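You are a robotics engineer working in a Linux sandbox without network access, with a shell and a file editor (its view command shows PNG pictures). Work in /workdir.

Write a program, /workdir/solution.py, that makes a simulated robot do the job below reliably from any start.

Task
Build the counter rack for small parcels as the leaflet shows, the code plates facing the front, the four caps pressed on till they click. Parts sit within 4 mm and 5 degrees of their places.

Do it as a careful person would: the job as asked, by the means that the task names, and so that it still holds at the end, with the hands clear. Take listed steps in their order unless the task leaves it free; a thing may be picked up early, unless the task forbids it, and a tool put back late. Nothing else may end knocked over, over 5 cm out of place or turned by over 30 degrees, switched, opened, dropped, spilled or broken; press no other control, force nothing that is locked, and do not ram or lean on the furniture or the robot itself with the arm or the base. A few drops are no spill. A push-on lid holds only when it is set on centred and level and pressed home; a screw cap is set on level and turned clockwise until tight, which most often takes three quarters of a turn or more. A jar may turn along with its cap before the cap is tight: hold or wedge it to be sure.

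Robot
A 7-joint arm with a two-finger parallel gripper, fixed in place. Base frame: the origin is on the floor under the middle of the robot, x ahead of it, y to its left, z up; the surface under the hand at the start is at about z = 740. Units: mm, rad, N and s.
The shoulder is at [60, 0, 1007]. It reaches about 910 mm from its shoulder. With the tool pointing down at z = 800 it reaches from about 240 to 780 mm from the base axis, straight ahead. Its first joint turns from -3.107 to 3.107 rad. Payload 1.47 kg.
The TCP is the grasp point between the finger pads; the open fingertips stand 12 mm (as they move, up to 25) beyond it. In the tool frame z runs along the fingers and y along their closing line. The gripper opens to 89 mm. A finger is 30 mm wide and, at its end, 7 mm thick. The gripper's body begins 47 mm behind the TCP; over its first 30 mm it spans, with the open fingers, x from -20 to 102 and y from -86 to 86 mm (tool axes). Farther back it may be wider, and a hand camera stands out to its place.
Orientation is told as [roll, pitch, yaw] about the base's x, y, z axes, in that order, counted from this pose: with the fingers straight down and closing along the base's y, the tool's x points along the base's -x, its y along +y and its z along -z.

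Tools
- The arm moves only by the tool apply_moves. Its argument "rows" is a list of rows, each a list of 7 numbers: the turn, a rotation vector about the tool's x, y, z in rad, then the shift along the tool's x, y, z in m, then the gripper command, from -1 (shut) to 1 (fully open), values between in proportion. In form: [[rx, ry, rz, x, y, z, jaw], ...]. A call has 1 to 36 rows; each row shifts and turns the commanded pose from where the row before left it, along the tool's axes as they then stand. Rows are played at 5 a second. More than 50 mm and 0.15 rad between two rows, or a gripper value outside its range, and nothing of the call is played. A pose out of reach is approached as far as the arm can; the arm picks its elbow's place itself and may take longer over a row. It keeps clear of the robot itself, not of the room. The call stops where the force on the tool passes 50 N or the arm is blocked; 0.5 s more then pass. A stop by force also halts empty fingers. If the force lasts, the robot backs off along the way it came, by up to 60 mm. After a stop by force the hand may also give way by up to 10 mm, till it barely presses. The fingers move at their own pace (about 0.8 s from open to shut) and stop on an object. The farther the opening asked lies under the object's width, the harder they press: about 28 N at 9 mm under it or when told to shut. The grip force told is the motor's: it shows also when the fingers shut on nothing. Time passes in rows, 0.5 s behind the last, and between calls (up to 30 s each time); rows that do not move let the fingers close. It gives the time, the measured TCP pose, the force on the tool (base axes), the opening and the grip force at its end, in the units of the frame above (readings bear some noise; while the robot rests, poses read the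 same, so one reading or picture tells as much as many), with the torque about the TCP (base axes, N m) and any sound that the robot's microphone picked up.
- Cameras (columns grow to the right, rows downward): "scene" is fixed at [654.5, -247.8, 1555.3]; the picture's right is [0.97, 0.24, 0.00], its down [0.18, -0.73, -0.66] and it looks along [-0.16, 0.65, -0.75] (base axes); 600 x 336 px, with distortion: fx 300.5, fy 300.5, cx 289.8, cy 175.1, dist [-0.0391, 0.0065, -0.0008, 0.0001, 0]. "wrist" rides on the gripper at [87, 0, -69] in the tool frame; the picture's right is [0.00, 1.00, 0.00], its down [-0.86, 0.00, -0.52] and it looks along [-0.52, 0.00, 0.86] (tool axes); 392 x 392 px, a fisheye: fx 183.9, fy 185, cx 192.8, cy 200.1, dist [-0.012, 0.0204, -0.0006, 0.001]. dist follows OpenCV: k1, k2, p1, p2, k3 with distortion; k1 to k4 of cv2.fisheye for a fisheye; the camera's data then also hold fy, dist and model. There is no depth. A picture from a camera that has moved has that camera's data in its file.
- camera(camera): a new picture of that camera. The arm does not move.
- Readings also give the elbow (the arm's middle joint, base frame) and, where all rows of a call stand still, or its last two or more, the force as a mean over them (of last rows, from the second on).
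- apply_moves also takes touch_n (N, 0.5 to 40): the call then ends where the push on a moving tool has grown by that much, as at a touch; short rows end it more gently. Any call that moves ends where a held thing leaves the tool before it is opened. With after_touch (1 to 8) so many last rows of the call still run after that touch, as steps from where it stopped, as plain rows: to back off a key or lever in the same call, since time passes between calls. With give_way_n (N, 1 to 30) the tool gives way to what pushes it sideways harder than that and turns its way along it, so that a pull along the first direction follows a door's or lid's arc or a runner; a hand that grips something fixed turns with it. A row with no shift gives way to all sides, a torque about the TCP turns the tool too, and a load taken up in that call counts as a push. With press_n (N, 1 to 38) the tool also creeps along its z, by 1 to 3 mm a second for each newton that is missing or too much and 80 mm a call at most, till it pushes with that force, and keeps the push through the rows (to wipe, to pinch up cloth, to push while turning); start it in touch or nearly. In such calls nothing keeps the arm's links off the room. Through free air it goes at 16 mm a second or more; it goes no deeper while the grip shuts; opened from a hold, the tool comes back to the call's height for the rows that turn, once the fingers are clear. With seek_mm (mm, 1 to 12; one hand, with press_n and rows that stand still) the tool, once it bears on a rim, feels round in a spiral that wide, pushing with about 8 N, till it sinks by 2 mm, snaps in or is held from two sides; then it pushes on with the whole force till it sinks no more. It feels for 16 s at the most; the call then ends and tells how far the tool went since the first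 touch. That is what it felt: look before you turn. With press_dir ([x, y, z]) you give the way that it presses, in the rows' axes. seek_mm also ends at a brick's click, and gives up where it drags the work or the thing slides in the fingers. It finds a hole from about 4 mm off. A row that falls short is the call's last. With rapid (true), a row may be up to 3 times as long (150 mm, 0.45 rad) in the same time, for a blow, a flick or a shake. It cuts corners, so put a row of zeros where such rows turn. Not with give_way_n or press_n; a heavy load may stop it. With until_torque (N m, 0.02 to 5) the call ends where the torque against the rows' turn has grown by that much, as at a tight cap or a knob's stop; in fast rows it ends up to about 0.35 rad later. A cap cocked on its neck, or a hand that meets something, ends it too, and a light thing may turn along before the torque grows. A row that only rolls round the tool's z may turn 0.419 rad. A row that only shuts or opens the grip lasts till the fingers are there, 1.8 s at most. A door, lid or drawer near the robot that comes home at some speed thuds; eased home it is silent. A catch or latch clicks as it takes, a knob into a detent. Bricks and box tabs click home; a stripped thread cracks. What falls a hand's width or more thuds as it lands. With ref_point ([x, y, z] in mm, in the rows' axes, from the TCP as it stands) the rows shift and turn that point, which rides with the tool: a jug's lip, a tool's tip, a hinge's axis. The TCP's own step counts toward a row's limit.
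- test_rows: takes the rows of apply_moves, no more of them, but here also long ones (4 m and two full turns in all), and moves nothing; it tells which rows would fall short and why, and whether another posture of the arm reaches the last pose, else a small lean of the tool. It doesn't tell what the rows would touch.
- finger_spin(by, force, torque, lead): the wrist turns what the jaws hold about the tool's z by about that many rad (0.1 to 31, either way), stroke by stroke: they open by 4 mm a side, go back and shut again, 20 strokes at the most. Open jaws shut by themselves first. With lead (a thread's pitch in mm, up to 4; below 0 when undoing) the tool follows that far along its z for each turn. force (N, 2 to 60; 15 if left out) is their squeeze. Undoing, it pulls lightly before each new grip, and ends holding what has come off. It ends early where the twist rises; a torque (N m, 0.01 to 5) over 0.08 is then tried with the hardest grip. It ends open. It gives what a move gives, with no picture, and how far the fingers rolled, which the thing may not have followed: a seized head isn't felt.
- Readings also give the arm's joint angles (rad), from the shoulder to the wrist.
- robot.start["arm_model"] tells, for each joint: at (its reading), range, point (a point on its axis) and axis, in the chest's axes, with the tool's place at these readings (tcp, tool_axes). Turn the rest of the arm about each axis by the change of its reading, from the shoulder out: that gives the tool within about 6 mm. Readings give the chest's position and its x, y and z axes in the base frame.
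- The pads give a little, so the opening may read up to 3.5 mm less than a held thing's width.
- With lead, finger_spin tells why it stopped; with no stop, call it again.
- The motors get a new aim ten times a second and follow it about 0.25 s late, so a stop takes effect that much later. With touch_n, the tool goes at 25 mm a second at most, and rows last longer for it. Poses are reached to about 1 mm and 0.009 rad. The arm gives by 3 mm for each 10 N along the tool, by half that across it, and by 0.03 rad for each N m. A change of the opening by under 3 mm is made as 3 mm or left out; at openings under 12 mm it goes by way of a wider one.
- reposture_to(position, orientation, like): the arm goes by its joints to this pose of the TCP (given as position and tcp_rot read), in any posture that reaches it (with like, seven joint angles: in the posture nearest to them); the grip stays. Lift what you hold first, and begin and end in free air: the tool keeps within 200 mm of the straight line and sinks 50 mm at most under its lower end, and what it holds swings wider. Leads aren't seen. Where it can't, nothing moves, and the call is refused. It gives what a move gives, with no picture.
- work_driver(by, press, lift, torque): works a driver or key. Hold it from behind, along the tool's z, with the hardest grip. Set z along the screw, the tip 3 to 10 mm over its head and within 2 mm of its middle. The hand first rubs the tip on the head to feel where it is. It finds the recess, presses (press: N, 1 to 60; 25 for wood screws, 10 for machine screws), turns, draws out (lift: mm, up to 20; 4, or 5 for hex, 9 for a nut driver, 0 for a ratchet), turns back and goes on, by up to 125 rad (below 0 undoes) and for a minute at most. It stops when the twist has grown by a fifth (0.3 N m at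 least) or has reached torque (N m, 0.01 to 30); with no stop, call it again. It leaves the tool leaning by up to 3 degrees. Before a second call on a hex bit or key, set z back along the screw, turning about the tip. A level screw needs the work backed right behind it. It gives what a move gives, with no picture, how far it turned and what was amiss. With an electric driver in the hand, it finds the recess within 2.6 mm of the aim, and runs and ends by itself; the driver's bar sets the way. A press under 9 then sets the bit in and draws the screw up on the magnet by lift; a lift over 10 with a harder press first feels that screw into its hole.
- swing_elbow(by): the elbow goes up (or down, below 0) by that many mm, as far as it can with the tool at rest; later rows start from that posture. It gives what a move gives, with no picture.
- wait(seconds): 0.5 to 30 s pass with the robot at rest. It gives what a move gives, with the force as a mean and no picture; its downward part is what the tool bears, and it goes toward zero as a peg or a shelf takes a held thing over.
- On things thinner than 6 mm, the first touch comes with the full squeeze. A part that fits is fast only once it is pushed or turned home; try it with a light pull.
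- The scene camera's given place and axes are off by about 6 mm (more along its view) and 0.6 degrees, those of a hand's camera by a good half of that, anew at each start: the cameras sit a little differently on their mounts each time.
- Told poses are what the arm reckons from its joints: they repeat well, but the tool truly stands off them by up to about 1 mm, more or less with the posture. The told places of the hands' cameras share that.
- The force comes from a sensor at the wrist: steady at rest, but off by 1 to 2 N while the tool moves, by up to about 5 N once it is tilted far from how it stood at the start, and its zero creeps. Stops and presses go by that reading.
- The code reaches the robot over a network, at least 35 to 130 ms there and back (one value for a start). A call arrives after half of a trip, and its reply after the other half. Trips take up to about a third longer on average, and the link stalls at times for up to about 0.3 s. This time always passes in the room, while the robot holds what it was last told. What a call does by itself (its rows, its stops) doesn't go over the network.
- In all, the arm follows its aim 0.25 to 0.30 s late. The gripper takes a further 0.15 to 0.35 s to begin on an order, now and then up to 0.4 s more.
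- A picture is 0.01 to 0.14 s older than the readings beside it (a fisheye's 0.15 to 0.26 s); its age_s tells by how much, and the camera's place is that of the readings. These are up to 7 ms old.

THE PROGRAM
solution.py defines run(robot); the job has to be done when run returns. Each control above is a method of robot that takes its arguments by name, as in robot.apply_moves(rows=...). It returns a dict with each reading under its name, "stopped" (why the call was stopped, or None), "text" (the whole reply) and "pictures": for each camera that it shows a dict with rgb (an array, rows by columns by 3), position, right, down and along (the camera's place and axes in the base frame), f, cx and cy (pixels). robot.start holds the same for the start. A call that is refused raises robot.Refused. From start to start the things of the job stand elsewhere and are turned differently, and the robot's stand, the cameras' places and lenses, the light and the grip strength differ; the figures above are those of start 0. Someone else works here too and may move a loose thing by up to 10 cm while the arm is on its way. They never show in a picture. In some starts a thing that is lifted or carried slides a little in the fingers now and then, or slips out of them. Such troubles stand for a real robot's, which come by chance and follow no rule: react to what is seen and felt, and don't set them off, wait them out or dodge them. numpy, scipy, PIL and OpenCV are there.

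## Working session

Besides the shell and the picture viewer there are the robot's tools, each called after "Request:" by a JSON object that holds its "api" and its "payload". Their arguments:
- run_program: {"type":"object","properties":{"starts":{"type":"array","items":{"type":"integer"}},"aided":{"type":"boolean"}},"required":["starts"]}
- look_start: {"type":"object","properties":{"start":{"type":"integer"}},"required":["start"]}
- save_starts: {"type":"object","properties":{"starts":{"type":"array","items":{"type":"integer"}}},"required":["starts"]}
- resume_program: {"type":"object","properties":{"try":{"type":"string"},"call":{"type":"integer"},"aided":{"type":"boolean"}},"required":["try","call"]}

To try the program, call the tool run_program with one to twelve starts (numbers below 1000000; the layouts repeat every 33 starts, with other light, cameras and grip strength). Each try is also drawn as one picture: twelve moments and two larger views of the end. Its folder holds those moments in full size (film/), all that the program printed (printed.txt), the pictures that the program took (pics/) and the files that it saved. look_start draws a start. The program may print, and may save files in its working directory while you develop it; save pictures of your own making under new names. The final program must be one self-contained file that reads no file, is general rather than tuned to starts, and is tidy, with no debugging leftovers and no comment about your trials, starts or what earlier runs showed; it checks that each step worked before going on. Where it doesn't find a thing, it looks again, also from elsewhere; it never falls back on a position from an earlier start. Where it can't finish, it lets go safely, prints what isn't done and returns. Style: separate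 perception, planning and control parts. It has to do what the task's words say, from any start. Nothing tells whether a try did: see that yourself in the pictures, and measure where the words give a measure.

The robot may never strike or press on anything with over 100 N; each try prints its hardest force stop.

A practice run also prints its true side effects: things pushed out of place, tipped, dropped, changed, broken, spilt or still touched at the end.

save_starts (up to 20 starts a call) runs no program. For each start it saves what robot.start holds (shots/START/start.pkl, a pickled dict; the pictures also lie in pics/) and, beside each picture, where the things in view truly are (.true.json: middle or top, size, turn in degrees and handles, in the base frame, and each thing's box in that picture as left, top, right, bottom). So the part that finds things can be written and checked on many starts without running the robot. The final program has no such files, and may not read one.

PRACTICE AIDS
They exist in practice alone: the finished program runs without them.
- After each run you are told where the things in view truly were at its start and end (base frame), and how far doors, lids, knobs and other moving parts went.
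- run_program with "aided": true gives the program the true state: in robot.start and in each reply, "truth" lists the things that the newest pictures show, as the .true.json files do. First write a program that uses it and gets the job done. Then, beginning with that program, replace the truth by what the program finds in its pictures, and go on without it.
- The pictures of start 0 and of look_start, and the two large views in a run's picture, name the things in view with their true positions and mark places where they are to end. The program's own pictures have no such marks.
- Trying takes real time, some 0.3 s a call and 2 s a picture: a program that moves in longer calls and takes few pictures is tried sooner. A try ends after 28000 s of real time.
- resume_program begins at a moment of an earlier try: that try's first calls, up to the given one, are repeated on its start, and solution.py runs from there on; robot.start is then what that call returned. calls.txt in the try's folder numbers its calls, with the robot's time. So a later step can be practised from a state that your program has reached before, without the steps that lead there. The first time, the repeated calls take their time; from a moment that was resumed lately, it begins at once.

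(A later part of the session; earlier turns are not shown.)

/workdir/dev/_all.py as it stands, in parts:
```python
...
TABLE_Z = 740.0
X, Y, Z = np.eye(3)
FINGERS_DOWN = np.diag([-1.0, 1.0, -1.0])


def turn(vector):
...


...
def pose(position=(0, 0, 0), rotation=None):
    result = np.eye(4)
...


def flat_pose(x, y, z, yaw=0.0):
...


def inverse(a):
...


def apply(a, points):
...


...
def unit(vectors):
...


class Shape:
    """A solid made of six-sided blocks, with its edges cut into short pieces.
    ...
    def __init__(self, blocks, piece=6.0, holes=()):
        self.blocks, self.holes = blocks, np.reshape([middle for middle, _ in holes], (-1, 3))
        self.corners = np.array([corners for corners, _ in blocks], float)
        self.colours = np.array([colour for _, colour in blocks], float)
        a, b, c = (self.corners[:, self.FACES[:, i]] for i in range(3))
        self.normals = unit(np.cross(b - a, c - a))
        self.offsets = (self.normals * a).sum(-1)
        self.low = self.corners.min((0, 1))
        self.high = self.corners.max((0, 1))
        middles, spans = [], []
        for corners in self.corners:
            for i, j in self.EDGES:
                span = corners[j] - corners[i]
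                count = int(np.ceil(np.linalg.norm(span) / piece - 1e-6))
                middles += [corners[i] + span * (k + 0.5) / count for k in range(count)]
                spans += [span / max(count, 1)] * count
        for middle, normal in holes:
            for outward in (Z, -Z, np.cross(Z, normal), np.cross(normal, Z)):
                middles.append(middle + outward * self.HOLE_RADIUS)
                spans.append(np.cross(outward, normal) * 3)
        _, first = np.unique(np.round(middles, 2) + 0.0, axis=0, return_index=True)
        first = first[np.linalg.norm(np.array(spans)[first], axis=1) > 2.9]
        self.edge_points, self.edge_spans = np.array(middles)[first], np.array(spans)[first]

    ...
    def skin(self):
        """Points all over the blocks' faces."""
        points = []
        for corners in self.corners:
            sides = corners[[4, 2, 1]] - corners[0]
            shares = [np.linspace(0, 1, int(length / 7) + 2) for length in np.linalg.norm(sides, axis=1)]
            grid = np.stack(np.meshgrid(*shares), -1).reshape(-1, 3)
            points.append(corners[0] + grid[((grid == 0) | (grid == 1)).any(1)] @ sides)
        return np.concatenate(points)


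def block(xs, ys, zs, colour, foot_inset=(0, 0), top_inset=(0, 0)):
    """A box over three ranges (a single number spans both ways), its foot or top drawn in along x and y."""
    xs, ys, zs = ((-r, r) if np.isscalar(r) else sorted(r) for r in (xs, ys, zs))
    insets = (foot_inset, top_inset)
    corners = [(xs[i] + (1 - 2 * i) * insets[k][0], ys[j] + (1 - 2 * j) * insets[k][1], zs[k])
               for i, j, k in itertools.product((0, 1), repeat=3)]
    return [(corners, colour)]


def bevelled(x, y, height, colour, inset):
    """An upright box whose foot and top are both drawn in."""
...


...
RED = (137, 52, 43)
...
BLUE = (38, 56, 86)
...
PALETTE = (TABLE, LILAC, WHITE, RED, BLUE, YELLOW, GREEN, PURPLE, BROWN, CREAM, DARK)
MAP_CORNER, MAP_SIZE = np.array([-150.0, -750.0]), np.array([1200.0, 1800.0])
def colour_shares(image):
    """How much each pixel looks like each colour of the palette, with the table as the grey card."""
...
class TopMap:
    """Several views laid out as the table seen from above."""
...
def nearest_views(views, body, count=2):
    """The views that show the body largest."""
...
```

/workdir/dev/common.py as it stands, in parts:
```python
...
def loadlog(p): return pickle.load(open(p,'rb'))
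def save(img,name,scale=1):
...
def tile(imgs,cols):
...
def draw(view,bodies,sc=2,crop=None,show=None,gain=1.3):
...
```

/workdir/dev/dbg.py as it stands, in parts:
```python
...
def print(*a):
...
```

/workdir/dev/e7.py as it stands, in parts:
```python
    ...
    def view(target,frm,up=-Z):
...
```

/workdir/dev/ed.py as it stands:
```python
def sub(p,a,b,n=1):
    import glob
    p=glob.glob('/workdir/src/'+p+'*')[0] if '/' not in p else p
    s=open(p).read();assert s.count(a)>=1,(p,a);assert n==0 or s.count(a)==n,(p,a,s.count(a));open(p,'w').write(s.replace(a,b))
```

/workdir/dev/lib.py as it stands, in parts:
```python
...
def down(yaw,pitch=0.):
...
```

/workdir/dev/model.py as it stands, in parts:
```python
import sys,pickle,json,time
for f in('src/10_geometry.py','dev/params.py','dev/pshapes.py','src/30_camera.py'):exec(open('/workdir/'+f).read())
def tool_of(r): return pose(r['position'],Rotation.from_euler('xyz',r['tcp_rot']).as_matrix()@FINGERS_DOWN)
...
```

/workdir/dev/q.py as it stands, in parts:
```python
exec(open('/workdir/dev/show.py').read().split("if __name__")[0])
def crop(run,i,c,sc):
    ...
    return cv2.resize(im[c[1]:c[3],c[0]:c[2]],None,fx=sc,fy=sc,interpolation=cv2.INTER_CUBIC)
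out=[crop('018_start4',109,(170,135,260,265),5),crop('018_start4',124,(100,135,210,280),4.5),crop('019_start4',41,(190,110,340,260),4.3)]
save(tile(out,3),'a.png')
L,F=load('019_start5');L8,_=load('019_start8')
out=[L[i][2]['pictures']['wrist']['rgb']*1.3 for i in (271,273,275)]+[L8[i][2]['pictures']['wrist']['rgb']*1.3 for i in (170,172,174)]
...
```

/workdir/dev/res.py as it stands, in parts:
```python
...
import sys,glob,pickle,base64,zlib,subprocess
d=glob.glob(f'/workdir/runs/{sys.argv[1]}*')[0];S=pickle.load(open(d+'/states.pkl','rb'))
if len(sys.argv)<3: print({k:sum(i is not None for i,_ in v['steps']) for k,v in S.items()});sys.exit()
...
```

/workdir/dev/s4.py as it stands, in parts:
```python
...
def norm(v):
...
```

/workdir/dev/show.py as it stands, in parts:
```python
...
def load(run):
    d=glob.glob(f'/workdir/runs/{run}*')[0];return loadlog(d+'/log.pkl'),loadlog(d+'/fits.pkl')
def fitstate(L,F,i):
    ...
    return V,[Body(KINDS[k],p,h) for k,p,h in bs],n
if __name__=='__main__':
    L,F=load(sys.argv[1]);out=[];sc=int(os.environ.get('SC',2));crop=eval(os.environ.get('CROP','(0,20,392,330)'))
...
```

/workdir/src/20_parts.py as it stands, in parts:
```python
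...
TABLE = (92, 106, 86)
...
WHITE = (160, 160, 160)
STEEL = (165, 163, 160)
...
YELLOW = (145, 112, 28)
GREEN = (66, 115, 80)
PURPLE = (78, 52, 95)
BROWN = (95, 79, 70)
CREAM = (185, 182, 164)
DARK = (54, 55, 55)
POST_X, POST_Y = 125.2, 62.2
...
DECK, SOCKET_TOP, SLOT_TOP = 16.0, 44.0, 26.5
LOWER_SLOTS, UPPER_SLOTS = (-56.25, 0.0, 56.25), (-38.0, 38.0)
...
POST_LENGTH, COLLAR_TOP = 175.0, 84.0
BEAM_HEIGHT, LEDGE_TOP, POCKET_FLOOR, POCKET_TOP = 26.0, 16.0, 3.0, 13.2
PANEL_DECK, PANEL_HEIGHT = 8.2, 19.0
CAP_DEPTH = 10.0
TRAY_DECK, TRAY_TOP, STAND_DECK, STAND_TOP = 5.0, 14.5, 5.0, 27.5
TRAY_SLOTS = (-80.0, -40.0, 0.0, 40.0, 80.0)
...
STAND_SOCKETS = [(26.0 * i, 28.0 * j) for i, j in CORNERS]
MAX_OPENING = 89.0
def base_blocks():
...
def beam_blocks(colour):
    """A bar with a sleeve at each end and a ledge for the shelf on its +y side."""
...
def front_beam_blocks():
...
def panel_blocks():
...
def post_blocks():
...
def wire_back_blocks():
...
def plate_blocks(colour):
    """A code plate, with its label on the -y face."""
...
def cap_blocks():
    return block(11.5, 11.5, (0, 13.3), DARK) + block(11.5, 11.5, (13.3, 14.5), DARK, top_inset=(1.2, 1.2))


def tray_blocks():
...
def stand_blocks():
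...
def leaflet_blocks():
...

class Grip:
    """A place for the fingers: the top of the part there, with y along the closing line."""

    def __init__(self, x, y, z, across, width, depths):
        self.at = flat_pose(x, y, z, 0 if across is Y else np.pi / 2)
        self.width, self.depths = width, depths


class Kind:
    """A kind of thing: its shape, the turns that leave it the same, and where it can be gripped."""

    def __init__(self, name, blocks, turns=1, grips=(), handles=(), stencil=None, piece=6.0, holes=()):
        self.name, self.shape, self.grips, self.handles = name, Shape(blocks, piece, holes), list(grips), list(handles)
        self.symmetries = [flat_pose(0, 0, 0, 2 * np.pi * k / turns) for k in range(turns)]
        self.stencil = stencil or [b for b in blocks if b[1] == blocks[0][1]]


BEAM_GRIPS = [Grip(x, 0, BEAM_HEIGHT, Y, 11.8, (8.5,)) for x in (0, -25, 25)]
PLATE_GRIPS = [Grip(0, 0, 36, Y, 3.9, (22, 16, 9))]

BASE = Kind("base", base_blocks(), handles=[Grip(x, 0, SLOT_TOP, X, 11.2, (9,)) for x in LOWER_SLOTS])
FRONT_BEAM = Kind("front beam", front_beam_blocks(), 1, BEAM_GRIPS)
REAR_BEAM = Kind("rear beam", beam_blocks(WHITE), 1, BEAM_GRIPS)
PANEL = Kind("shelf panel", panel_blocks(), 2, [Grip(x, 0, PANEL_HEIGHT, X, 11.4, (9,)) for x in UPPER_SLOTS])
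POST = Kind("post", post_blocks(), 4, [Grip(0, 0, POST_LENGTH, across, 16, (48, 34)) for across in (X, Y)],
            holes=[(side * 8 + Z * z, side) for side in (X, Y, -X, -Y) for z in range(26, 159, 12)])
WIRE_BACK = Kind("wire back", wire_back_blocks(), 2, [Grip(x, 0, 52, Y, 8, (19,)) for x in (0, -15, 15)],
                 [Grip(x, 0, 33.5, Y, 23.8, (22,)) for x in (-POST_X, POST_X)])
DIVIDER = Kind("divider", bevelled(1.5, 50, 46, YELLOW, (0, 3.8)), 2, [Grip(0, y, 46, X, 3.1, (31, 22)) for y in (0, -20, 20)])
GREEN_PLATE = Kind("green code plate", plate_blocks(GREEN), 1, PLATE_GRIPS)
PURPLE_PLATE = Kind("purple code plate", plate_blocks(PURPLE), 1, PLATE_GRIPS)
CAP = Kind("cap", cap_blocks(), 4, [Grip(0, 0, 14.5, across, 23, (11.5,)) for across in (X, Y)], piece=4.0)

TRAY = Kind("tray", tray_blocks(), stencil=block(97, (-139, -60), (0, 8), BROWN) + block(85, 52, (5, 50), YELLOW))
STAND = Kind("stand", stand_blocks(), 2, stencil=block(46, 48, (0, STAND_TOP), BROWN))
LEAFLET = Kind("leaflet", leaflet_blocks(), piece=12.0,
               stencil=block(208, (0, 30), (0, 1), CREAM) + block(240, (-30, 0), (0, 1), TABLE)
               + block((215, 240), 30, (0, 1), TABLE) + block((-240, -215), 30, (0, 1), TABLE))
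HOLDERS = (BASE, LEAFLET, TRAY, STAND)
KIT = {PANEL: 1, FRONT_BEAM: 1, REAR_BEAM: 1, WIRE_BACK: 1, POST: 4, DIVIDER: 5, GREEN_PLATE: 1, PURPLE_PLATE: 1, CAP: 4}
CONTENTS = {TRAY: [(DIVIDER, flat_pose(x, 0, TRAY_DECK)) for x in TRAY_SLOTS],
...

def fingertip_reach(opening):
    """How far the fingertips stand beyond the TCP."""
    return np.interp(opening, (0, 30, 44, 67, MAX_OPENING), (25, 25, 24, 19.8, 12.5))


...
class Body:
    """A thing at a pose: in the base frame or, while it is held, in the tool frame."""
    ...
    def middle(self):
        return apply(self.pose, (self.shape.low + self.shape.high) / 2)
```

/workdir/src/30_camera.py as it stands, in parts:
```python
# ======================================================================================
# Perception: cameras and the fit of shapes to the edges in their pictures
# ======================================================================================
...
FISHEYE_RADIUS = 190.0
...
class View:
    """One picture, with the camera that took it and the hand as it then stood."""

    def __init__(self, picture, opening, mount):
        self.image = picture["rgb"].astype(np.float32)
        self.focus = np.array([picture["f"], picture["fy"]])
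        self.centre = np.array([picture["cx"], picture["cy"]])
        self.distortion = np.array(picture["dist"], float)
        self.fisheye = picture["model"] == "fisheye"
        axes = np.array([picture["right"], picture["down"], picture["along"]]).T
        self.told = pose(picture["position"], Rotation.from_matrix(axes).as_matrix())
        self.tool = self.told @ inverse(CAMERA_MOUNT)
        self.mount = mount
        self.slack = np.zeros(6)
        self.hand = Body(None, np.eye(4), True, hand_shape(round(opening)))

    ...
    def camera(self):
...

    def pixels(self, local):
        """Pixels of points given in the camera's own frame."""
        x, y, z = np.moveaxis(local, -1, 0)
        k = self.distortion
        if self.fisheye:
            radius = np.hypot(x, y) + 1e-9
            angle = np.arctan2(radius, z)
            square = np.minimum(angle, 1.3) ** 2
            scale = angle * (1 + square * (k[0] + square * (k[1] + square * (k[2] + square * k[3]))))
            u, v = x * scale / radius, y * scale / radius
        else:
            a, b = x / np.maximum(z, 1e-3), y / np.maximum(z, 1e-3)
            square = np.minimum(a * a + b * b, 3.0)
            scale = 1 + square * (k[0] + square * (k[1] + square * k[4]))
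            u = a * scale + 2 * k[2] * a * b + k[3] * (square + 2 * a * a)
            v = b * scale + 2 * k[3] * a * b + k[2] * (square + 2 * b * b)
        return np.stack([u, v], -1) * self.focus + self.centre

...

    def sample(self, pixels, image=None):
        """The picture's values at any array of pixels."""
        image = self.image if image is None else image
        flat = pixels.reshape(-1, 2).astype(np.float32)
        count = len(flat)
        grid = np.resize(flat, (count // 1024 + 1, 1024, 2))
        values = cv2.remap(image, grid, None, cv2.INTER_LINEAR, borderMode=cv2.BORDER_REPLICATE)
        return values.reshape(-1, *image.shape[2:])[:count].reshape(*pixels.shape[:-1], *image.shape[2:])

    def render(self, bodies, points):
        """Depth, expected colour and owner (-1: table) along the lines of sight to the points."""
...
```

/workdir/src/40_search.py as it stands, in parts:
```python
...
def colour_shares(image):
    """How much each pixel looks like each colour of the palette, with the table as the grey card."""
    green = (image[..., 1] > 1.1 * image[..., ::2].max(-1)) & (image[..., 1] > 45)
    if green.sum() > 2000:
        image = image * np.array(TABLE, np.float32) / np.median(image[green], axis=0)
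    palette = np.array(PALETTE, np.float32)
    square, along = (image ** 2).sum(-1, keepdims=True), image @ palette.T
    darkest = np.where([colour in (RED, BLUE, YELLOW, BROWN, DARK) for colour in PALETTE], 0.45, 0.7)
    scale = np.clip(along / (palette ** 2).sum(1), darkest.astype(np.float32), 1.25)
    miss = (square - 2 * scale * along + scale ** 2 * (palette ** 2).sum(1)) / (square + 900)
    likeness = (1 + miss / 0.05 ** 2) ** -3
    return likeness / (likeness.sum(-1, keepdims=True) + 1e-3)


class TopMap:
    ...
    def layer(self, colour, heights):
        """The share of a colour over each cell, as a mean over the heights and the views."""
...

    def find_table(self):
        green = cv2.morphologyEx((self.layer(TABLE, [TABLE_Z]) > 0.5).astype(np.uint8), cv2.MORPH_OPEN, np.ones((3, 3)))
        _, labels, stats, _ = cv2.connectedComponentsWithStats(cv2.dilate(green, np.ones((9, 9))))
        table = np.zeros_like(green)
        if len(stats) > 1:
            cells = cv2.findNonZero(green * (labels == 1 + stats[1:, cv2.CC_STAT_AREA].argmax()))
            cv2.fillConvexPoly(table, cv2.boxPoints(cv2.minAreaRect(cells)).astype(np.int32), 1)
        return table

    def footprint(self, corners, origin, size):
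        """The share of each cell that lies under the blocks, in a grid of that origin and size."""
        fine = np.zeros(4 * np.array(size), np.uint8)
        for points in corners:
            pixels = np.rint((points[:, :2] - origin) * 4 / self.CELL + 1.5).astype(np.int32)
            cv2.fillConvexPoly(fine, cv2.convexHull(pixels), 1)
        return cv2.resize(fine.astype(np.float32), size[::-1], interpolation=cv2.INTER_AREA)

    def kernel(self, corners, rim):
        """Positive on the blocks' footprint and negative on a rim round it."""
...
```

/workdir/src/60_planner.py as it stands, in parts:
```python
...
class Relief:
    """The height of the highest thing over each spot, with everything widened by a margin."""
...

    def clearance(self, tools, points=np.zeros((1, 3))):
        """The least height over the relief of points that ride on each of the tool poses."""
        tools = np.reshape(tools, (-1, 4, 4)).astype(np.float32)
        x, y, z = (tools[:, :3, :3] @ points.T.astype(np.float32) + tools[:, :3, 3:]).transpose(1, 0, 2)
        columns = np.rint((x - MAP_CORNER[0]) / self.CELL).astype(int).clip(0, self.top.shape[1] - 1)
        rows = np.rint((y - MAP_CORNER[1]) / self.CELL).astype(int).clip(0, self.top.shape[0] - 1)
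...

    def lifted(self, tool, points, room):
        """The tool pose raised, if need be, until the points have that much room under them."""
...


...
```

View /workdir/dev/a.png

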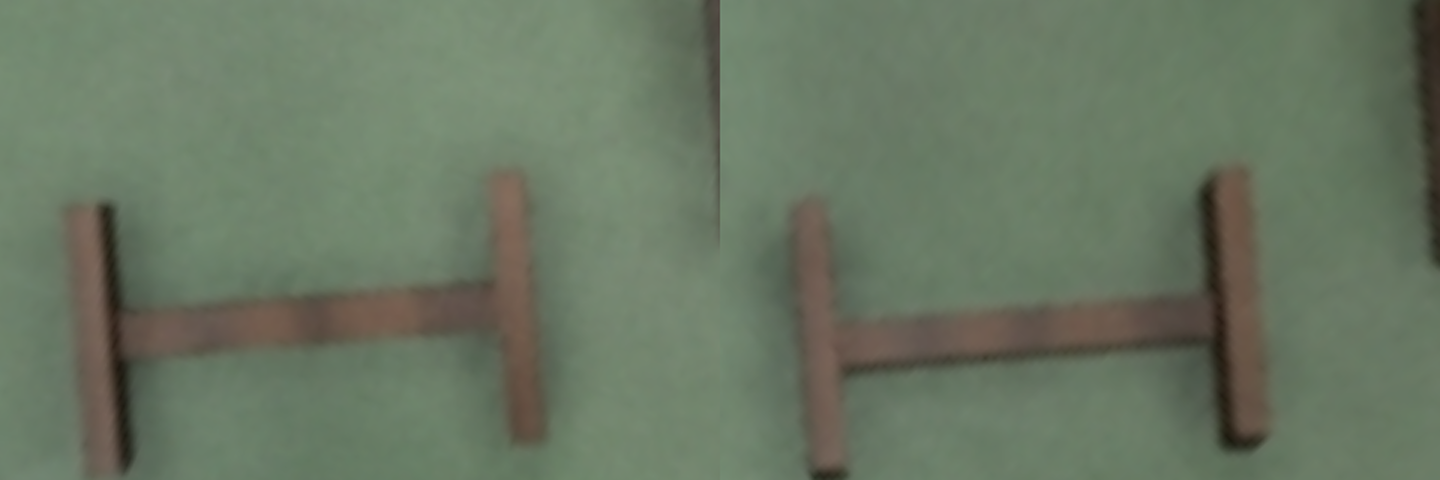

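```bash
cd /workdir; cp -r src src_v1; python - <<'E'
import sys;sys.path.insert(0,'/workdir/dev')
from ed import sub
s=open('src/20_parts.py').read()
a=s.index('class Grip:');b=s.index('def fingertip_reach')
s=s[:a]+'''class Grip:
    """A place for the fingers: a point on the part's surface, with z out of it and y along the closing line."""

    def __init__(self, point, across, width, depths, out=Z):
        self.at = pose(point, np.c_[np.cross(across, out), across, out])
        self.width, self.depths = width, depths


def card_handles(along, length, height, thickness):
    """Grips for a flat part that has tumbled: by its faces from any edge, and by its edges from either face."""
    normal, grips = np.cross(Z, along), []
    for side in (-1, 1):
        for station in (0, length / 2 - 18, 18 - length / 2):
            grips += [Grip(along * station + Z * height * (side > 0), normal, thickness, (20, 9), Z * side),
                      Grip(along * station + Z * height / 2 + normal * side * thickness / 2, Z, height,
                           (thickness - 1.2,), normal * side)]
        for level in (height / 2, height - 12):
            grips.append(Grip(along * side * length / 2 + Z * level, normal, thickness, (20, 9), along * side))
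            if length < MAX_OPENING - 15:
                grips.append(Grip(Z * level + normal * side * thickness / 2, along, length, (thickness - 1.2,),
                                  normal * side))
    return grips


class Kind:
    """A kind of thing: its shape, the turns that leave it the same, and how it can be gripped and laid down.

    `grips` suit it as it comes and `handles` serve where they do not; `lies` are turns in which it stays on a table.
    """

    def __init__(self, name, blocks, turns=1, grips=(), handles=(), lies=(0 * X,), stencil=None, piece=6.0, holes=()):
        self.name, self.shape, self.grips, self.handles = name, Shape(blocks, piece, holes), list(grips), list(handles)
        self.symmetries = [flat_pose(0, 0, 0, 2 * np.pi * k / turns) for k in range(turns)]
        self.lies = [turn(vector) for vector in lies]
        self.stencil = stencil or [b for b in blocks if b[1] == blocks[0][1]]


def beam_kind(name, blocks):
    handles = [Grip((x, side * 5.9, BEAM_HEIGHT / 2), Z, BEAM_HEIGHT, (13,), Y * side)
               for x in (0, -50, 50) for side in (-1, 1)]
    return Kind(name, blocks, 1, [Grip((x, 0, BEAM_HEIGHT), Y, 11.8, (8.5,)) for x in (0, -25, 25)],
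                handles + [Grip((x, 0, 0), Y, 11.8, (11,), -Z) for x in (-55, 55)], (0 * X, X * QUARTER, -X * QUARTER))


def plate_kind(name, colour):
    return Kind(name, plate_blocks(colour), 1, [Grip((0, 0, 36), Y, 3.9, (22, 16, 9))], card_handles(X, 64, 36, 3.9),
                (X * QUARTER, -X * QUARTER))


BASE = Kind("base", base_blocks(), handles=[Grip((x, 0, SLOT_TOP), X, 11.2, (9,)) for x in LOWER_SLOTS])
FRONT_BEAM, REAR_BEAM = beam_kind("front beam", front_beam_blocks()), beam_kind("rear beam", beam_blocks(WHITE))
GREEN_PLATE, PURPLE_PLATE = plate_kind("green code plate", GREEN), plate_kind("purple code plate", PURPLE)
PANEL = Kind("shelf panel", panel_blocks(), 2, [Grip((x, 0, PANEL_HEIGHT), X, 11.4, (9,)) for x in UPPER_SLOTS])
POST = Kind("post", post_blocks(), 4, [Grip(Z * POST_LENGTH, across, 16, (48, 34)) for across in (X, Y)],
            [Grip(side * 8 + Z * z, np.cross(Z, side), 16, (14,), side) for side in SIDES for z in (20, 45, 125, 155)]
            + [Grip(0 * Z, across, 16, (34,), -Z) for across in (X, Y)], [X * QUARTER],
            holes=[(side * 8 + Z * z, side) for side in SIDES for z in range(26, 159, 12)])
WIRE_BACK = Kind("wire back", wire_back_blocks(), 2, [Grip((x, 0, 52), Y, 8, (19,)) for x in (0, -15, 15)],
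                 [Grip((x, 0, 33.5), Y, 23.8, (22,)) for x in (-POST_X, POST_X)])
DIVIDER = Kind("divider", bevelled(1.5, 50, 46, YELLOW, (0, 3.8)), 2,
               [Grip((0, y, 46), X, 3.1, (31, 22)) for y in (0, -20, 20)], card_handles(Y, 100, 46, 3.1), [Y * QUARTER])
CAP = Kind("cap", cap_blocks(), 4, [Grip(Z * CAP_HEIGHT, across, 23, (11.5,)) for across in (X, Y)],
           [Grip(side * 11.5 + Z * CAP_HEIGHT / 2, across, width, (15,), side)
            for side in SIDES for across, width in ((np.cross(Z, side), 23), (Z, CAP_HEIGHT))]
           + [Grip(0 * Z, across, 23, (11.5,), -Z) for across in (X, Y)], (0 * X, X * QUARTER), piece=4.0)

TRAY = Kind("tray", tray_blocks(), stencil=block(97, (-139, -60), (0, 8), BROWN) + block(85, 52, (5, 50), YELLOW))
STAND = Kind("stand", stand_blocks(), 2, stencil=block(46, 48, (0, STAND_TOP), BROWN))
TRESTLE = Kind("trestle", block((-75.5, -64.5), 45, (0, 14.8), BROWN) + block((64.5, 75.5), 45, (0, 14.8), BROWN)
               + block(64.5, 8, (0, 4), BROWN), 2)
LEAFLET = Kind("leaflet", leaflet_blocks(), piece=12.0,
               stencil=block(208, (0, 30), (0, 1), CREAM) + block(240, (-30, 0), (0, 1), TABLE)
               + block((215, 240), 30, (0, 1), TABLE) + block((-240, -215), 30, (0, 1), TABLE))
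HOLDERS = (BASE, LEAFLET, TRAY, STAND)
KIT = {PANEL: 1, FRONT_BEAM: 1, REAR_BEAM: 1, WIRE_BACK: 1, POST: 4, DIVIDER: 5, GREEN_PLATE: 1, PURPLE_PLATE: 1, CAP: 4}
CONTENTS = {TRAY: [(DIVIDER, flat_pose(x, 0, TRAY_DECK)) for x in TRAY_SLOTS],
            STAND: [(POST, flat_pose(x, y, STAND_DECK)) for x, y in STAND_SOCKETS]}


'''+s[b:]
open('src/20_parts.py','w').write(s)
sub('20','CAP_DEPTH = 10.0','CAP_HEIGHT, CAP_DEPTH = 14.5, 10.0')
sub('20','''block(11.5, 11.5, (13.3, 14.5), DARK, top''','''block(11.5, 11.5, (13.3, CAP_HEIGHT), DARK, top''')
sub('20','return apply(self.pose, (self.shape.low + self.shape.high) / 2)','return apply(self.pose, self.shape.middle)')
sub('10','''X, Y, Z = np.eye(3)
''','''X, Y, Z = np.eye(3)
SIDES = (X, Y, -X, -Y)
QUARTER = np.pi / 2
''')
sub('10','''        self.high = self.corners.max((0, 1))
''','''        self.high = self.corners.max((0, 1))
        self.middle = (self.low + self.high) / 2
''')
sub('10','''        return np.concatenate(points)

''','''        return np.concatenate(points)

    @functools.cached_property
    def core(self):
        """Points spread evenly through the solid, counted from its middle."""
        random, sides = np.random.default_rng(0), self.corners[:, [4, 2, 1]] - self.corners[:, :1]
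        volumes = np.abs(np.linalg.det(sides))
        blocks = np.searchsorted(volumes.cumsum() / volumes.sum(), np.linspace(0.005, 0.995, 100))
        return self.corners[blocks, 0] + (random.random((100, 1, 3)) @ sides[blocks])[:, 0] - self.middle

''')
# camera: fisheye only, with rays
s=open('src/30_camera.py').read()
a=s.index('    def pixels(self, local):');b=s.index('    def sample(')
s=s[:a]+'''    def bent(self, angle):
        """How far from the picture's middle the fisheye shows an angle off its axis, in focal lengths."""
        square, k = np.minimum(angle, 1.3) ** 2, self.distortion
        return angle * (1 + square * (k[0] + square * (k[1] + square * (k[2] + square * k[3]))))

    def pixels(self, local):
        """Pixels of points given in the camera's own frame."""
        radius = np.hypot(local[..., 0], local[..., 1]) + 1e-9
        return local[..., :2] * (self.bent(np.arctan2(radius, local[..., 2])) / radius)[..., None] * self.focus + self.centre

    def project(self, points):
        return self.pixels(apply(inverse(self.camera), points))

    def rays(self, pixels):
        """The lines of sight of the pixels, in the base frame."""
        flat, angles = (pixels - self.centre) / self.focus, np.linspace(0, 1.7, 200)
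        angle = np.interp(np.linalg.norm(flat, axis=-1, keepdims=True), self.bent(angles), angles)
        return np.concatenate([unit(flat) * np.sin(angle), np.cos(angle)], -1) @ self.camera[:3, :3].T

    def shows(self, pixels, margin=3.0):
        inside = ((pixels > margin) & (pixels < np.array(self.image.shape[1::-1]) - 1 - margin)).all(-1)
        return inside & (np.linalg.norm(pixels - self.centre, axis=-1) < FISHEYE_RADIUS - margin)

'''+s[b:]
s=s.replace('''        self.fisheye = picture["model"] == "fisheye"
''','').replace('"""One picture, with the camera that took it and the hand as it then stood."""','"""One picture of the wrist camera, with that camera and the hand as they then stood."""')
open('src/30_camera.py','w').write(s)
E
cat > src/42_hunt.py <<'E'


# ======================================================================================
# Perception: the search for a part that may lie anyhow
# ======================================================================================

FACES_UP = [turn(vector * QUARTER) for vector in (0 * X, 2 * X, *SIDES)]


def on_table(table, points):
    cells = np.rint((points[..., :2] - MAP_CORNER) / TopMap.CELL).astype(int)
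    return table[cells[..., 1].clip(0, table.shape[0] - 1), cells[..., 0].clip(0, table.shape[1] - 1)]


class Trace:
    """Where a view shows a part's colour that the known bodies do not account for (+1), or another colour (-1)."""

    def __init__(self, view, kind, bodies, table):
        self.view, self.eye = view, view.camera[:3, 3]
        size = view.image.shape[1::-1]
        self.pixels = np.stack(np.meshgrid(*(np.arange(0.5, length, 2) for length in size)), -1)
        rays = view.rays(self.pixels)
        depth, colour, owner = (a.reshape(*rays.shape[:2], *a.shape[1:])
                                for a in view.render([*bodies, view.hand], self.eye + rays.reshape(-1, 3)))

        def widened(mask, width):
            return cv2.resize(cv2.dilate(mask.astype(np.float32), np.ones((width, width))), size)

        def share(shares, colours):
            return shares[..., list({PALETTE.index(WHITE if c == STEEL else c) for c in colours})].sum(-1)

        colours, seen = [colour for _, colour in kind.shape.blocks], colour_shares(view.image)
        known = widened(share(colour_shares(colour.astype(np.float32)), colours[:1]), 3)
        printed = widened(np.isin(owner, [i for i, body in enumerate(bodies) if body.kind is LEAFLET]), 3)
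        beyond = (owner < 0) & (on_table(table, self.eye + rays * depth[..., None]) == 0)
        blind = np.maximum(widened(owner == len(bodies), 7), widened(beyond | ~view.shows(self.pixels), 3))
        self.image = (share(seen, colours[:1]) * (1 - known) * (1 - printed) + share(seen, colours) - 1) * (1 - blind)
        self.depth = widened(depth, 1)

    def at(self, points):
        """The trace at points in space, nought where they are hidden, and a weight for how near they are."""
        pixels, distance = self.view.project(points), np.linalg.norm(points - self.eye, axis=-1)
        trace, depth = np.moveaxis(self.view.sample(pixels, np.dstack([self.image, self.depth])), -1, 0)
        return trace * (distance < depth + 5), self.view.shows(pixels) / distance ** 2

    def spots(self, random, count=300):
        """Points along the lines of sight of the strongest traces."""
        pixels = random.permutation(self.pixels[self.view.sample(self.pixels, self.image) > 0.3])[:count]
        reach = self.view.sample(pixels, self.depth)[:, None] - np.geomspace(2, 220, 30)
        return (self.eye + self.view.rays(pixels)[:, None] * reach[..., None]).reshape(-1, 3)


class Hunt:
    """Finds the poses of a part that cover most of the traces in several views."""

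    CLIMBERS, STEPS, ROUNDS = 40, 50, 16

    def __init__(self, views, kind, bodies, table):
        self.shape, self.relief = kind.shape, Relief(bodies, 4)
        self.traces = [Trace(view, kind, bodies, table) for view in views]
        self.random = np.random.default_rng(0)

    def evidence(self, points):
        traces, weights = np.array([trace.at(points) for trace in self.traces]).swapaxes(0, 1)
        return (traces * weights).sum(0) / (weights.sum(0) + 2e-6)

    def scores(self, middles, rotations):
        """The evidence for poses, less a toll for sinking into the table or floating in the air."""
        points = middles[..., None, :] + self.shape.core @ np.swapaxes(rotations, -1, -2)
        sunk = (TABLE_Z - points[..., 2].min(-1)).clip(0)
        afloat = (self.relief.heights(points).min(-1) - 6).clip(0)
        return self.evidence(points).mean(-1) - 0.03 * sunk - 0.004 * afloat

    def seeds(self, near, count=3000):
        """Poses of all sorts that each cover a strong trace."""
        random = self.random
        spots = np.concatenate([trace.spots(random) for trace in self.traces] + [[near.middle]] * bool(near))
        if near:
            spots = spots[np.linalg.norm(spots - near.middle, axis=1) < np.linalg.norm(self.shape.high) + 20]
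        odds = self.evidence(spots).clip(1e-3) ** 3
        leans = random.normal(size=(count, 3)) * random.choice([0, 0.3], (count, 1))
        rotations = turn(np.outer(random.uniform(-np.pi, np.pi, count), Z)) @ turn(leans) @ random.choice(FACES_UP, count)
        inner = rotations @ random.choice(self.shape.core, count)[..., None]
        return random.choice(spots, count, p=odds / odds.sum()) - inner[..., 0], rotations

    def poses(self, near=None):
        """The best (score, pose) found, all over the table or round a body."""
        if not near and not any(len(trace.spots(self.random)) for trace in self.traces):
            return []
        middles, rotations = self.seeds(near)
        best = np.argsort(-self.scores(middles, rotations))[:self.CLIMBERS]
        middles, rotations, rows = middles[best], rotations[best], np.arange(len(best))
        levers = np.sqrt((self.shape.core ** 2).mean(0) @ (1 - np.eye(3))) * 1.5
        for spread in np.geomspace(12, 0.6, self.ROUNDS):
            steps = self.random.normal(size=(len(rows), self.STEPS, 6)) * spread
            steps *= self.random.random(steps.shape) < 0.45
            steps[:, 0] = 0
            moved = middles[:, None] + (rotations[:, None] @ steps[..., :3, None])[..., 0]
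            turned = rotations[:, None] @ turn((steps[..., 3:] / levers).reshape(-1, 3)).reshape(len(rows), -1, 3, 3)
            scores = self.scores(moved, turned)
            middles, rotations = moved[rows, scores.argmax(1)], turned[rows, scores.argmax(1)]
        return [(scores[i].max(), pose(middles[i], rotations[i]) @ pose(-self.shape.middle))
                for i in np.argsort(-scores.max(1))]
E
python - <<'E'
import sys;sys.path.insert(0,'/workdir/dev')
from ed import sub
s=open('/workdir/src/60_planner.py').read()
a=s.index('    def clearance(self');b=s.index('    def lifted(')
s=s[:a]+'''    def heights(self, points):
        """How far each point is over the relief."""
        columns = np.rint((points[..., 0] - MAP_CORNER[0]) / self.CELL).astype(int).clip(0, self.top.shape[1] - 1)
        rows = np.rint((points[..., 1] - MAP_CORNER[1]) / self.CELL).astype(int).clip(0, self.top.shape[0] - 1)
        return points[..., 2] - self.top[rows, columns]

    def clearance(self, tools, points=np.zeros((1, 3))):
        """The least height over the relief of points that ride on each of the tool poses."""
        tools = np.reshape(tools, (-1, 4, 4)).astype(np.float32)
        return float(self.heights((tools[:, :3, :3] @ points.T.astype(np.float32) + tools[:, :3, 3:]).swapaxes(1, 2)).min())

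'''+s[b:]
open('/workdir/src/60_planner.py','w').write(s)
E
cat > dev/t_hunt.py <<'E'
exec(open('/workdir/dev/show.py').read().split("if __name__")[0])
def case(run,kind):
    L,F=load(run);d=glob.glob(f'/workdir/runs/{run}*')[0]
    lost=[i for i,(n,k,r) in enumerate(L) if r.get('stopped') and 'left the' in r['stopped']][0]
    i=max(k for k,f in enumerate(F) if f[0][-1][0]<lost);V,B,n=fitstate(L,F,i);m=V[0].mount
    B=[b for b in B[1:]]
    cams=[i for i in range(lost,len(L)) if L[i][0]=='camera' and L[i][1]['camera']=='wrist'][:5]
    views=[View(L[i][2]['pictures']['wrist'],89,m) for i in cams]
    S=loadlog(d+'/states.pkl');S=S[max(S)];table=np.unpackbits(S['table'])[:np.prod(S['shape'])].reshape(S['shape'])
    return views,B,table
out=[]
for run,kind in (('019_start5',DIVIDER),('019_start8',POST),('018_start4',DIVIDER),('018_start5',POST)):
    views,B,table=case(run,kind)
    t=time.time();H=Hunt(views,kind,B,table);t1=time.time();P=H.poses();print(run,'%.1f %.1f s'%(t1-t,time.time()-t1),np.round([p[0] for p in P[::4]],2))
    b=Body(kind,P[0][1]);print(b.middle,b.pose[2,:3])
    vs=nearest_views(views,b,2)
    for v in vs:
        c=v.project(b.middle).astype(int).clip(70,322);crop=(c[0]-70,c[1]-70,c[0]+70,c[1]+70)
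        tr=H.traces[views.index(v)].image
        out+=[draw(v,B+[b],2,crop,[b]),cv2.resize((tr+1)*127,(280,280))]
save(tile(out,4),'a.png')
E
python dev/t_hunt.py
```

```text
Traceback (most recent call last):
  File "/workdir/dev/t_hunt.py", line 14, in <module>
    t=time.time();H=Hunt(views,kind,B,table);t1=time.time();P=H.poses();print(run,'%.1f %.1f s'%(t1-t,time.time()-t1),np.round([p[0] for p in P[::4]],2))
                                                              ~~~~~~~^^
  File "/workdir/dev/_all.py", line 897, in poses
    middles, rotations = self.seeds(near)
                         ~~~~~~~~~~^^^^^^
  File "/workdir/dev/_all.py", line 884, in seeds
    spots = np.concatenate([trace.spots(random) for trace in self.traces] + [[near.middle]] * bool(near))
                                                                              ^^^^^^^^^^^
AttributeError: 'NoneType' object has no attribute 'middle'
```

View /workdir/dev/a.png

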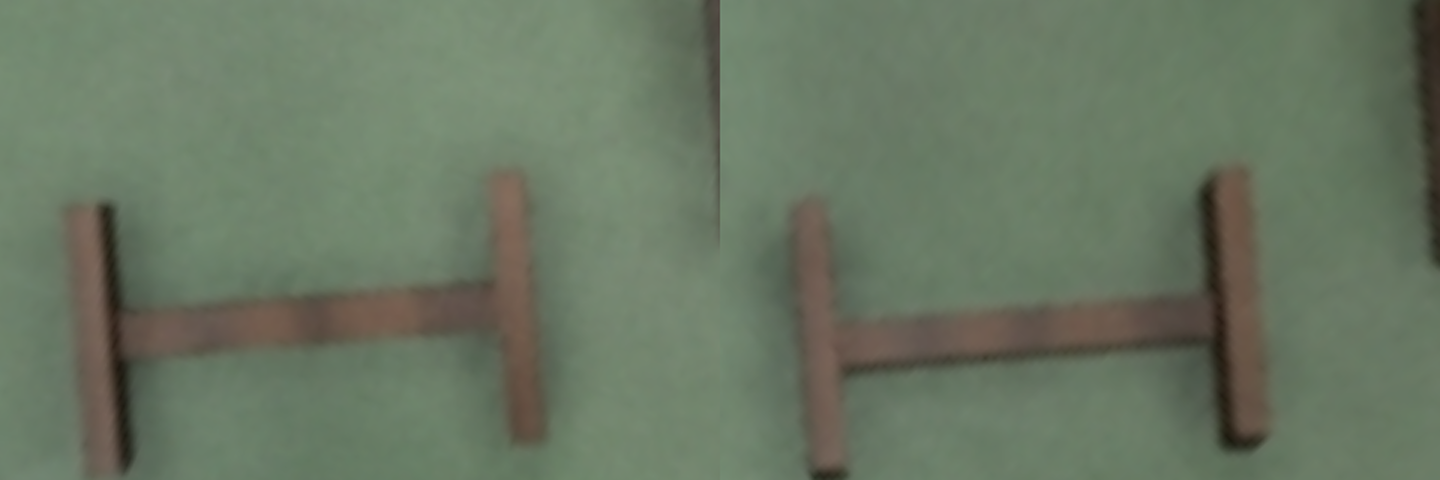

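```bash
cd /workdir; python - <<'E'
import sys;sys.path.insert(0,'/workdir/dev')
from ed import sub
sub('42','''        spots = np.concatenate([trace.spots(random) for trace in self.traces] + [[near.middle]] * bool(near))
        if near:
            spots = spots[np.linalg.norm(spots - near.middle, axis=1) < np.linalg.norm(self.shape.high) + 20]
''','')
sub('42','def seeds(self, near, count=3000):','def seeds(self, spots, count=3000):')
sub('42','''        if not near and not any(len(trace.spots(self.random)) for trace in self.traces):
            return []
        middles, rotations = self.seeds(near)
''','''        spots = np.concatenate([trace.spots(self.random) for trace in self.traces])
        if near:
            spots = spots[np.linalg.norm(spots - near.middle, axis=1) < np.linalg.norm(self.shape.high) + 20]
        if len(spots) == 0:
            return []
        middles, rotations = self.seeds(spots)
''')
E
python dev/t_hunt.py
```

```text
019_start5 1.4 2.1 s [0.58 0.58 0.58 0.57 0.57 0.57 0.57 0.57 0.56 0.53]
[622.31 322.43 764.87] [ 0.37  0.15 -0.92]
019_start8 1.3 2.1 s [0.48 0.46 0.45 0.45 0.44 0.44 0.43 0.43 0.42 0.41]
[275.58 937.77 775.04] [-0.76  0.54  0.37]
018_start4 1.3 2.1 s [ 0.03  0.01  0.    0.    0.    0.    0.    0.   -0.02 -0.05]
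[469.19 361.88 747.7 ] [ 0.97  0.04 -0.22]
018_start5 1.3 2.2 s [0.49 0.48 0.41 0.4  0.39 0.39 0.39 0.39 0.39 0.38]
[193.35 968.68 790.8 ] [-0.78  0.33 -0.53]
```

View /workdir/dev/a.png

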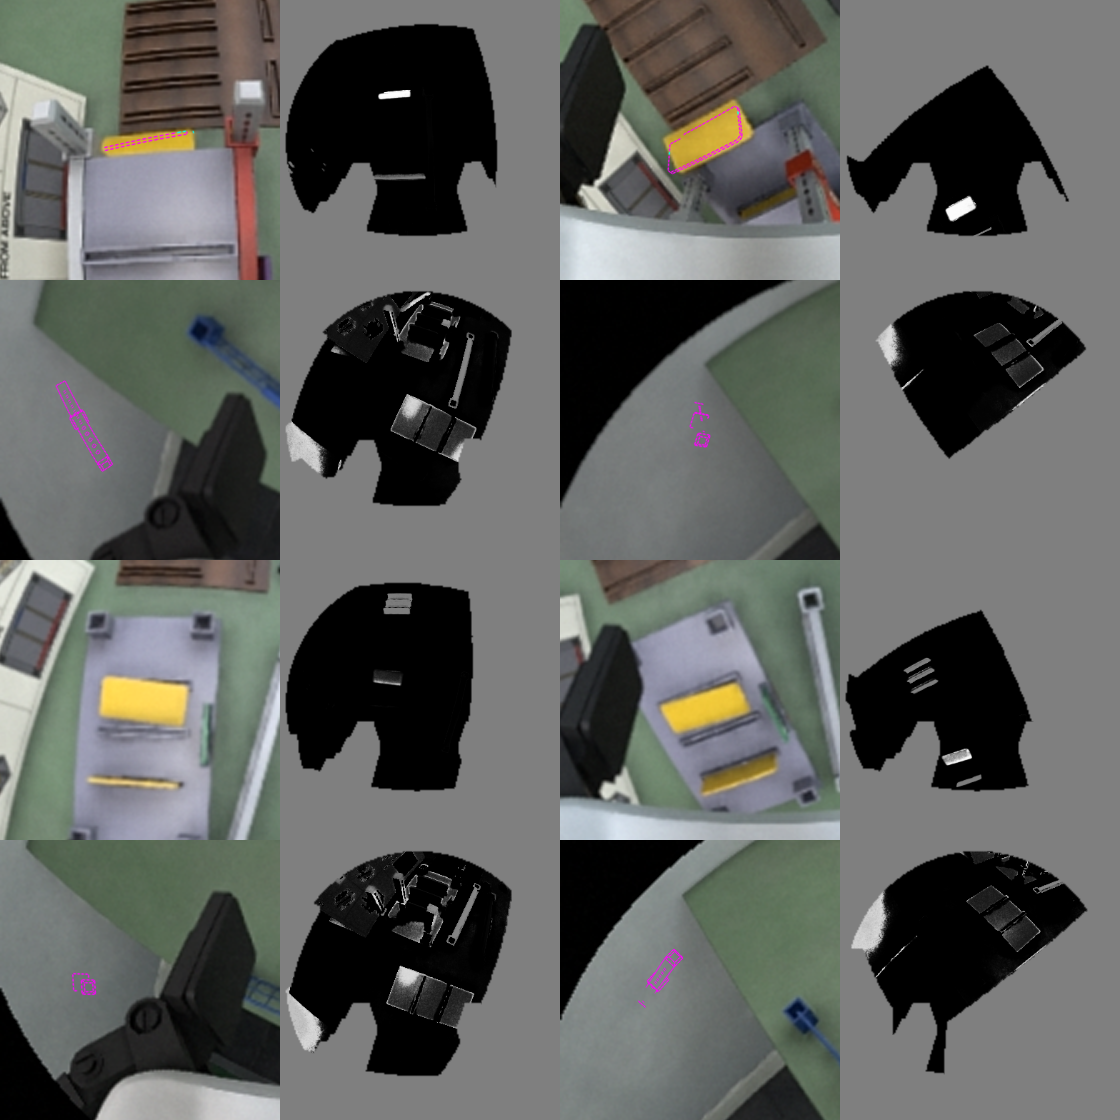

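```bash
cd /workdir; cat > /tmp/t.py <<'E'
exec(open('/workdir/dev/t_hunt.py').read().split("out=[]")[0])
out=[]
for run in ('019_start8','018_start4','019_start1'):
    L,F=load(run);m=F[0][3]
    cams=[i for i in range(len(L)) if L[i][0]=='camera'][:5]
    views=[View(L[i][2]['pictures']['wrist'],89,m) for i in cams]
    T=TopMap(views);tot=0
    for v,w in zip(views,T.weights): tot=tot+v.sample(v.project(T.grid+Z*740))*(w**2)[...,None]
    im=tot/(sum(w**2 for w in T.weights)[...,None]+1e-6)*1.3
    im=np.ascontiguousarray(im.clip(0,255).astype(np.uint8))
    cv2.drawContours(im,cv2.findContours(T.table,cv2.RETR_EXTERNAL,cv2.CHAIN_APPROX_NONE)[0],-1,(255,0,255),1)
    out.append(im[::-1])
save(tile(out,3),'a.png',1.3)
E
python /tmp/t.py
```

```text
(no output)
```

View /workdir/dev/a.png

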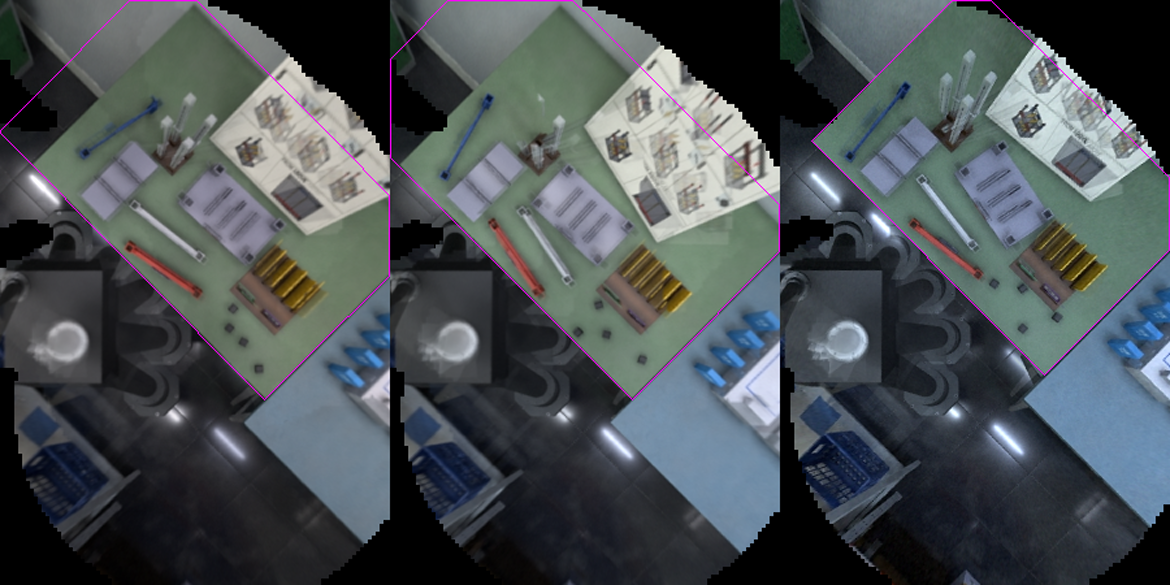

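```bash
cd /workdir; python - <<'E'
import sys;sys.path.insert(0,'/workdir/dev')
from ed import sub
s=open('src/40_search.py').read()
a=s.index('    def find_table(self):');b=s.index('    def footprint(')
s=s[:a]+'''    def find_table(self):
        """The cells of the table: the rectangle whose sides lie along the sharpest borders of its colour."""
        green = cv2.morphologyEx((self.layer(TABLE, [TABLE_Z]) > 0.7).astype(np.uint8), cv2.MORPH_OPEN, np.ones((5, 5)))

        def profile(angle):
            steps = np.rint(self.grid @ turn(Z * angle)[:, 0] / (2 * self.CELL)).astype(int)
            steps -= steps.min()
            return steps, np.bincount(steps[green > 0], minlength=steps.max() + 1)

        angle = max(np.radians(np.arange(0.5, 90)),
                    key=lambda a: sum((np.diff(profile(a + b)[1]) ** 2).sum() for b in (0, QUARTER)))
        table = np.ones_like(green)
        for steps, counts in (profile(angle), profile(angle + QUARTER)):
            full = np.flatnonzero(counts >= 0.25 * counts.max())
            table &= (steps >= full[0]) & (steps <= full[-1])
        return table

'''+s[b:]
open('src/40_search.py','w').write(s)
sub('40','''    scale = np.clip(along / (palette ** 2).sum(1), darkest.astype(np.float32), 1.25)
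''','''    lightest = np.where([colour in (RED, BLUE, YELLOW, GREEN, PURPLE) for colour in PALETTE], 1.7, 1.25)
    scale = np.clip(along / (palette ** 2).sum(1), darkest.astype(np.float32), lightest.astype(np.float32))
''')
s=open('src/42_hunt.py').read()
a=s.index('    def at(self, points):');b=s.index('    def spots(')
s=s[:a]+'''    def at(self, points):
        """The trace at points in space; nought where they are hidden."""
        trace, depth = np.moveaxis(self.view.sample(self.view.project(points), self.layers), -1, 0)
        return trace * (np.linalg.norm(points - self.eye, axis=-1) < depth + 5)

    def weight(self, points):
        return self.view.shows(self.view.project(points)) / ((points - self.eye) ** 2).sum(-1)

'''+s[b:]
s=s.replace('''        self.image = (share(seen, colours[:1]) * (1 - known) * (1 - printed) + share(seen, colours) - 1) * (1 - blind)
        self.depth = widened(depth, 1)
''','''        trace = share(seen, colours[:1]) * (1 - known) * (1 - printed) + share(seen, colours) - 1
        self.layers = np.dstack([trace * (1 - blind), widened(depth, 1)])
''').replace('''        pixels = random.permutation(self.pixels[self.view.sample(self.pixels, self.image) > 0.3])[:count]
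        reach = self.view.sample(pixels, self.depth)[:, None] - np.geomspace(2, 220, 30)
''','''        pixels = random.permutation(self.pixels[self.view.sample(self.pixels, self.layers)[..., 0] > 0.3])[:count]
        reach = self.view.sample(pixels, self.layers)[:, 1:] - np.geomspace(2, 220, 30)
''')
a=s.index('    def evidence(self');b=s.index('    def seeds(')
s=s[:a]+'''    def blend(self, values, points):
        """The mean of one value for each view, the views that are near the points counting most."""
        weights = np.array([trace.weight(points) for trace in self.traces])
        return (np.array(values) * weights).sum(0) / (weights.sum(0) + 2e-6)

    def scores(self, middles, rotations):
        """How much trace the part covers in each pose, less a toll for sinking into the table or floating."""
        points = middles[..., None, :] + self.shape.core @ np.swapaxes(rotations, -1, -2)
        faces, covered = unit(1 / (self.shape.high - self.shape.low)), []
        for trace in self.traces:
            sight = unit(middles - trace.eye)[..., None, :] @ rotations
            covered.append(trace.at(points).mean(-1) * (np.abs(sight[..., 0, :]) @ faces + 0.2) / 1.2)
        sunk = (TABLE_Z - points[..., 2].min(-1)).clip(0)
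        afloat = (self.relief.heights(points).min(-1) - 6).clip(0)
        return self.blend(covered, middles) - 0.03 * sunk - 0.004 * afloat

'''+s[b:]
s=s.replace('odds = self.evidence(spots).clip(1e-3) ** 3','odds = self.blend([trace.at(spots) for trace in self.traces], spots).clip(1e-3) ** 3')
open('src/42_hunt.py','w').write(s)
E
cat > /tmp/t.py <<'E'
exec(open('/workdir/dev/t_hunt.py').read().split("out=[]")[0])
for d in sorted(glob.glob('runs/009*')+glob.glob('runs/018*')+glob.glob('runs/019*')):
    L=loadlog(d+'/log.pkl');cams=[i for i in range(len(L)) if L[i][0]=='camera' and L[i][1]['camera']=='wrist'][:5]
    T=TopMap([View(L[i][2]['pictures']['wrist'],89,np.zeros(6)) for i in cams])
    c,sz,a=cv2.minAreaRect(cv2.findNonZero(T.table));print(d[5:],np.sort(np.array(sz)*4).round(),round(a),end=' | ')
E
python /tmp/t.py
sed -i "s/S=loadlog(d+'\/states.pkl').*/table=TopMap(views).table/; s/\.image$/.layers[...,0]/" dev/t_hunt.py; python dev/t_hunt.py
```

```text
009_start1 [ 680. 1032.] 45 | 009_start11 [ 742. 1079.] 27 | 009_start12 [ 704. 1024.] 45 | 009_start13 [ 688. 1024.] 45 | 009_start19 [ 696. 1016.] 1 | 009_start22 [ 704. 1032.] 45 | 009_start25 [ 652. 1024.] 90 | 009_start27 [ 680. 1032.] 45 | 009_start28 [ 688. 1016.] 45 | 009_start3 [ 688. 1016.] 45 | 009_start30 [ 680. 1016.] 45 | 009_start6 [ 696. 1016.] 45 | 018_start2 [ 696. 1024.] 45 | 018_start4 [ 704. 1024.] 45 | 018_start5 [ 704. 1016.] 45 | 018_start7 [ 688. 1008.] 45 | 019_start1 [ 680. 1032.] 45 | 019_start10 [ 696. 1008.] 45 | 019_start2 [ 696. 1024.] 45 | 019_start3 [ 688. 1016.] 45 | 019_start4 [ 704. 1024.] 45 | 019_start5 [ 704. 1016.] 45 | 019_start8 [ 680. 1016.] 45 | 019_start9 [ 688. 1024.] 45 | 019_start5 1.1 1.2 s [0.38 0.38 0.38 0.38 0.37 0.36 0.36 0.36 0.36 0.35]
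[619.08 317.28 759.71] [-0.72 -0.   -0.69]
019_start8 1.1 1.2 s [0.2  0.19 0.18 0.12 0.11 0.09 0.09 0.07 0.05 0.  ]
[701.2  366.19 752.79] [ 0.98 -0.2   0.02]
018_start4 1.1 1.2 s [0.34 0.34 0.33 0.33 0.32 0.32 0.3  0.29 0.28 0.28]
[462.07 361.01 760.51] [-0.91  0.06  0.41]
018_start5 1.1 1.2 s [0.08 0.06 0.06 0.03 0.03 0.03 0.02 0.   0.   0.  ]
[1069.95  391.43  755.66] [ 0.17  0.98 -0.1 ]
```

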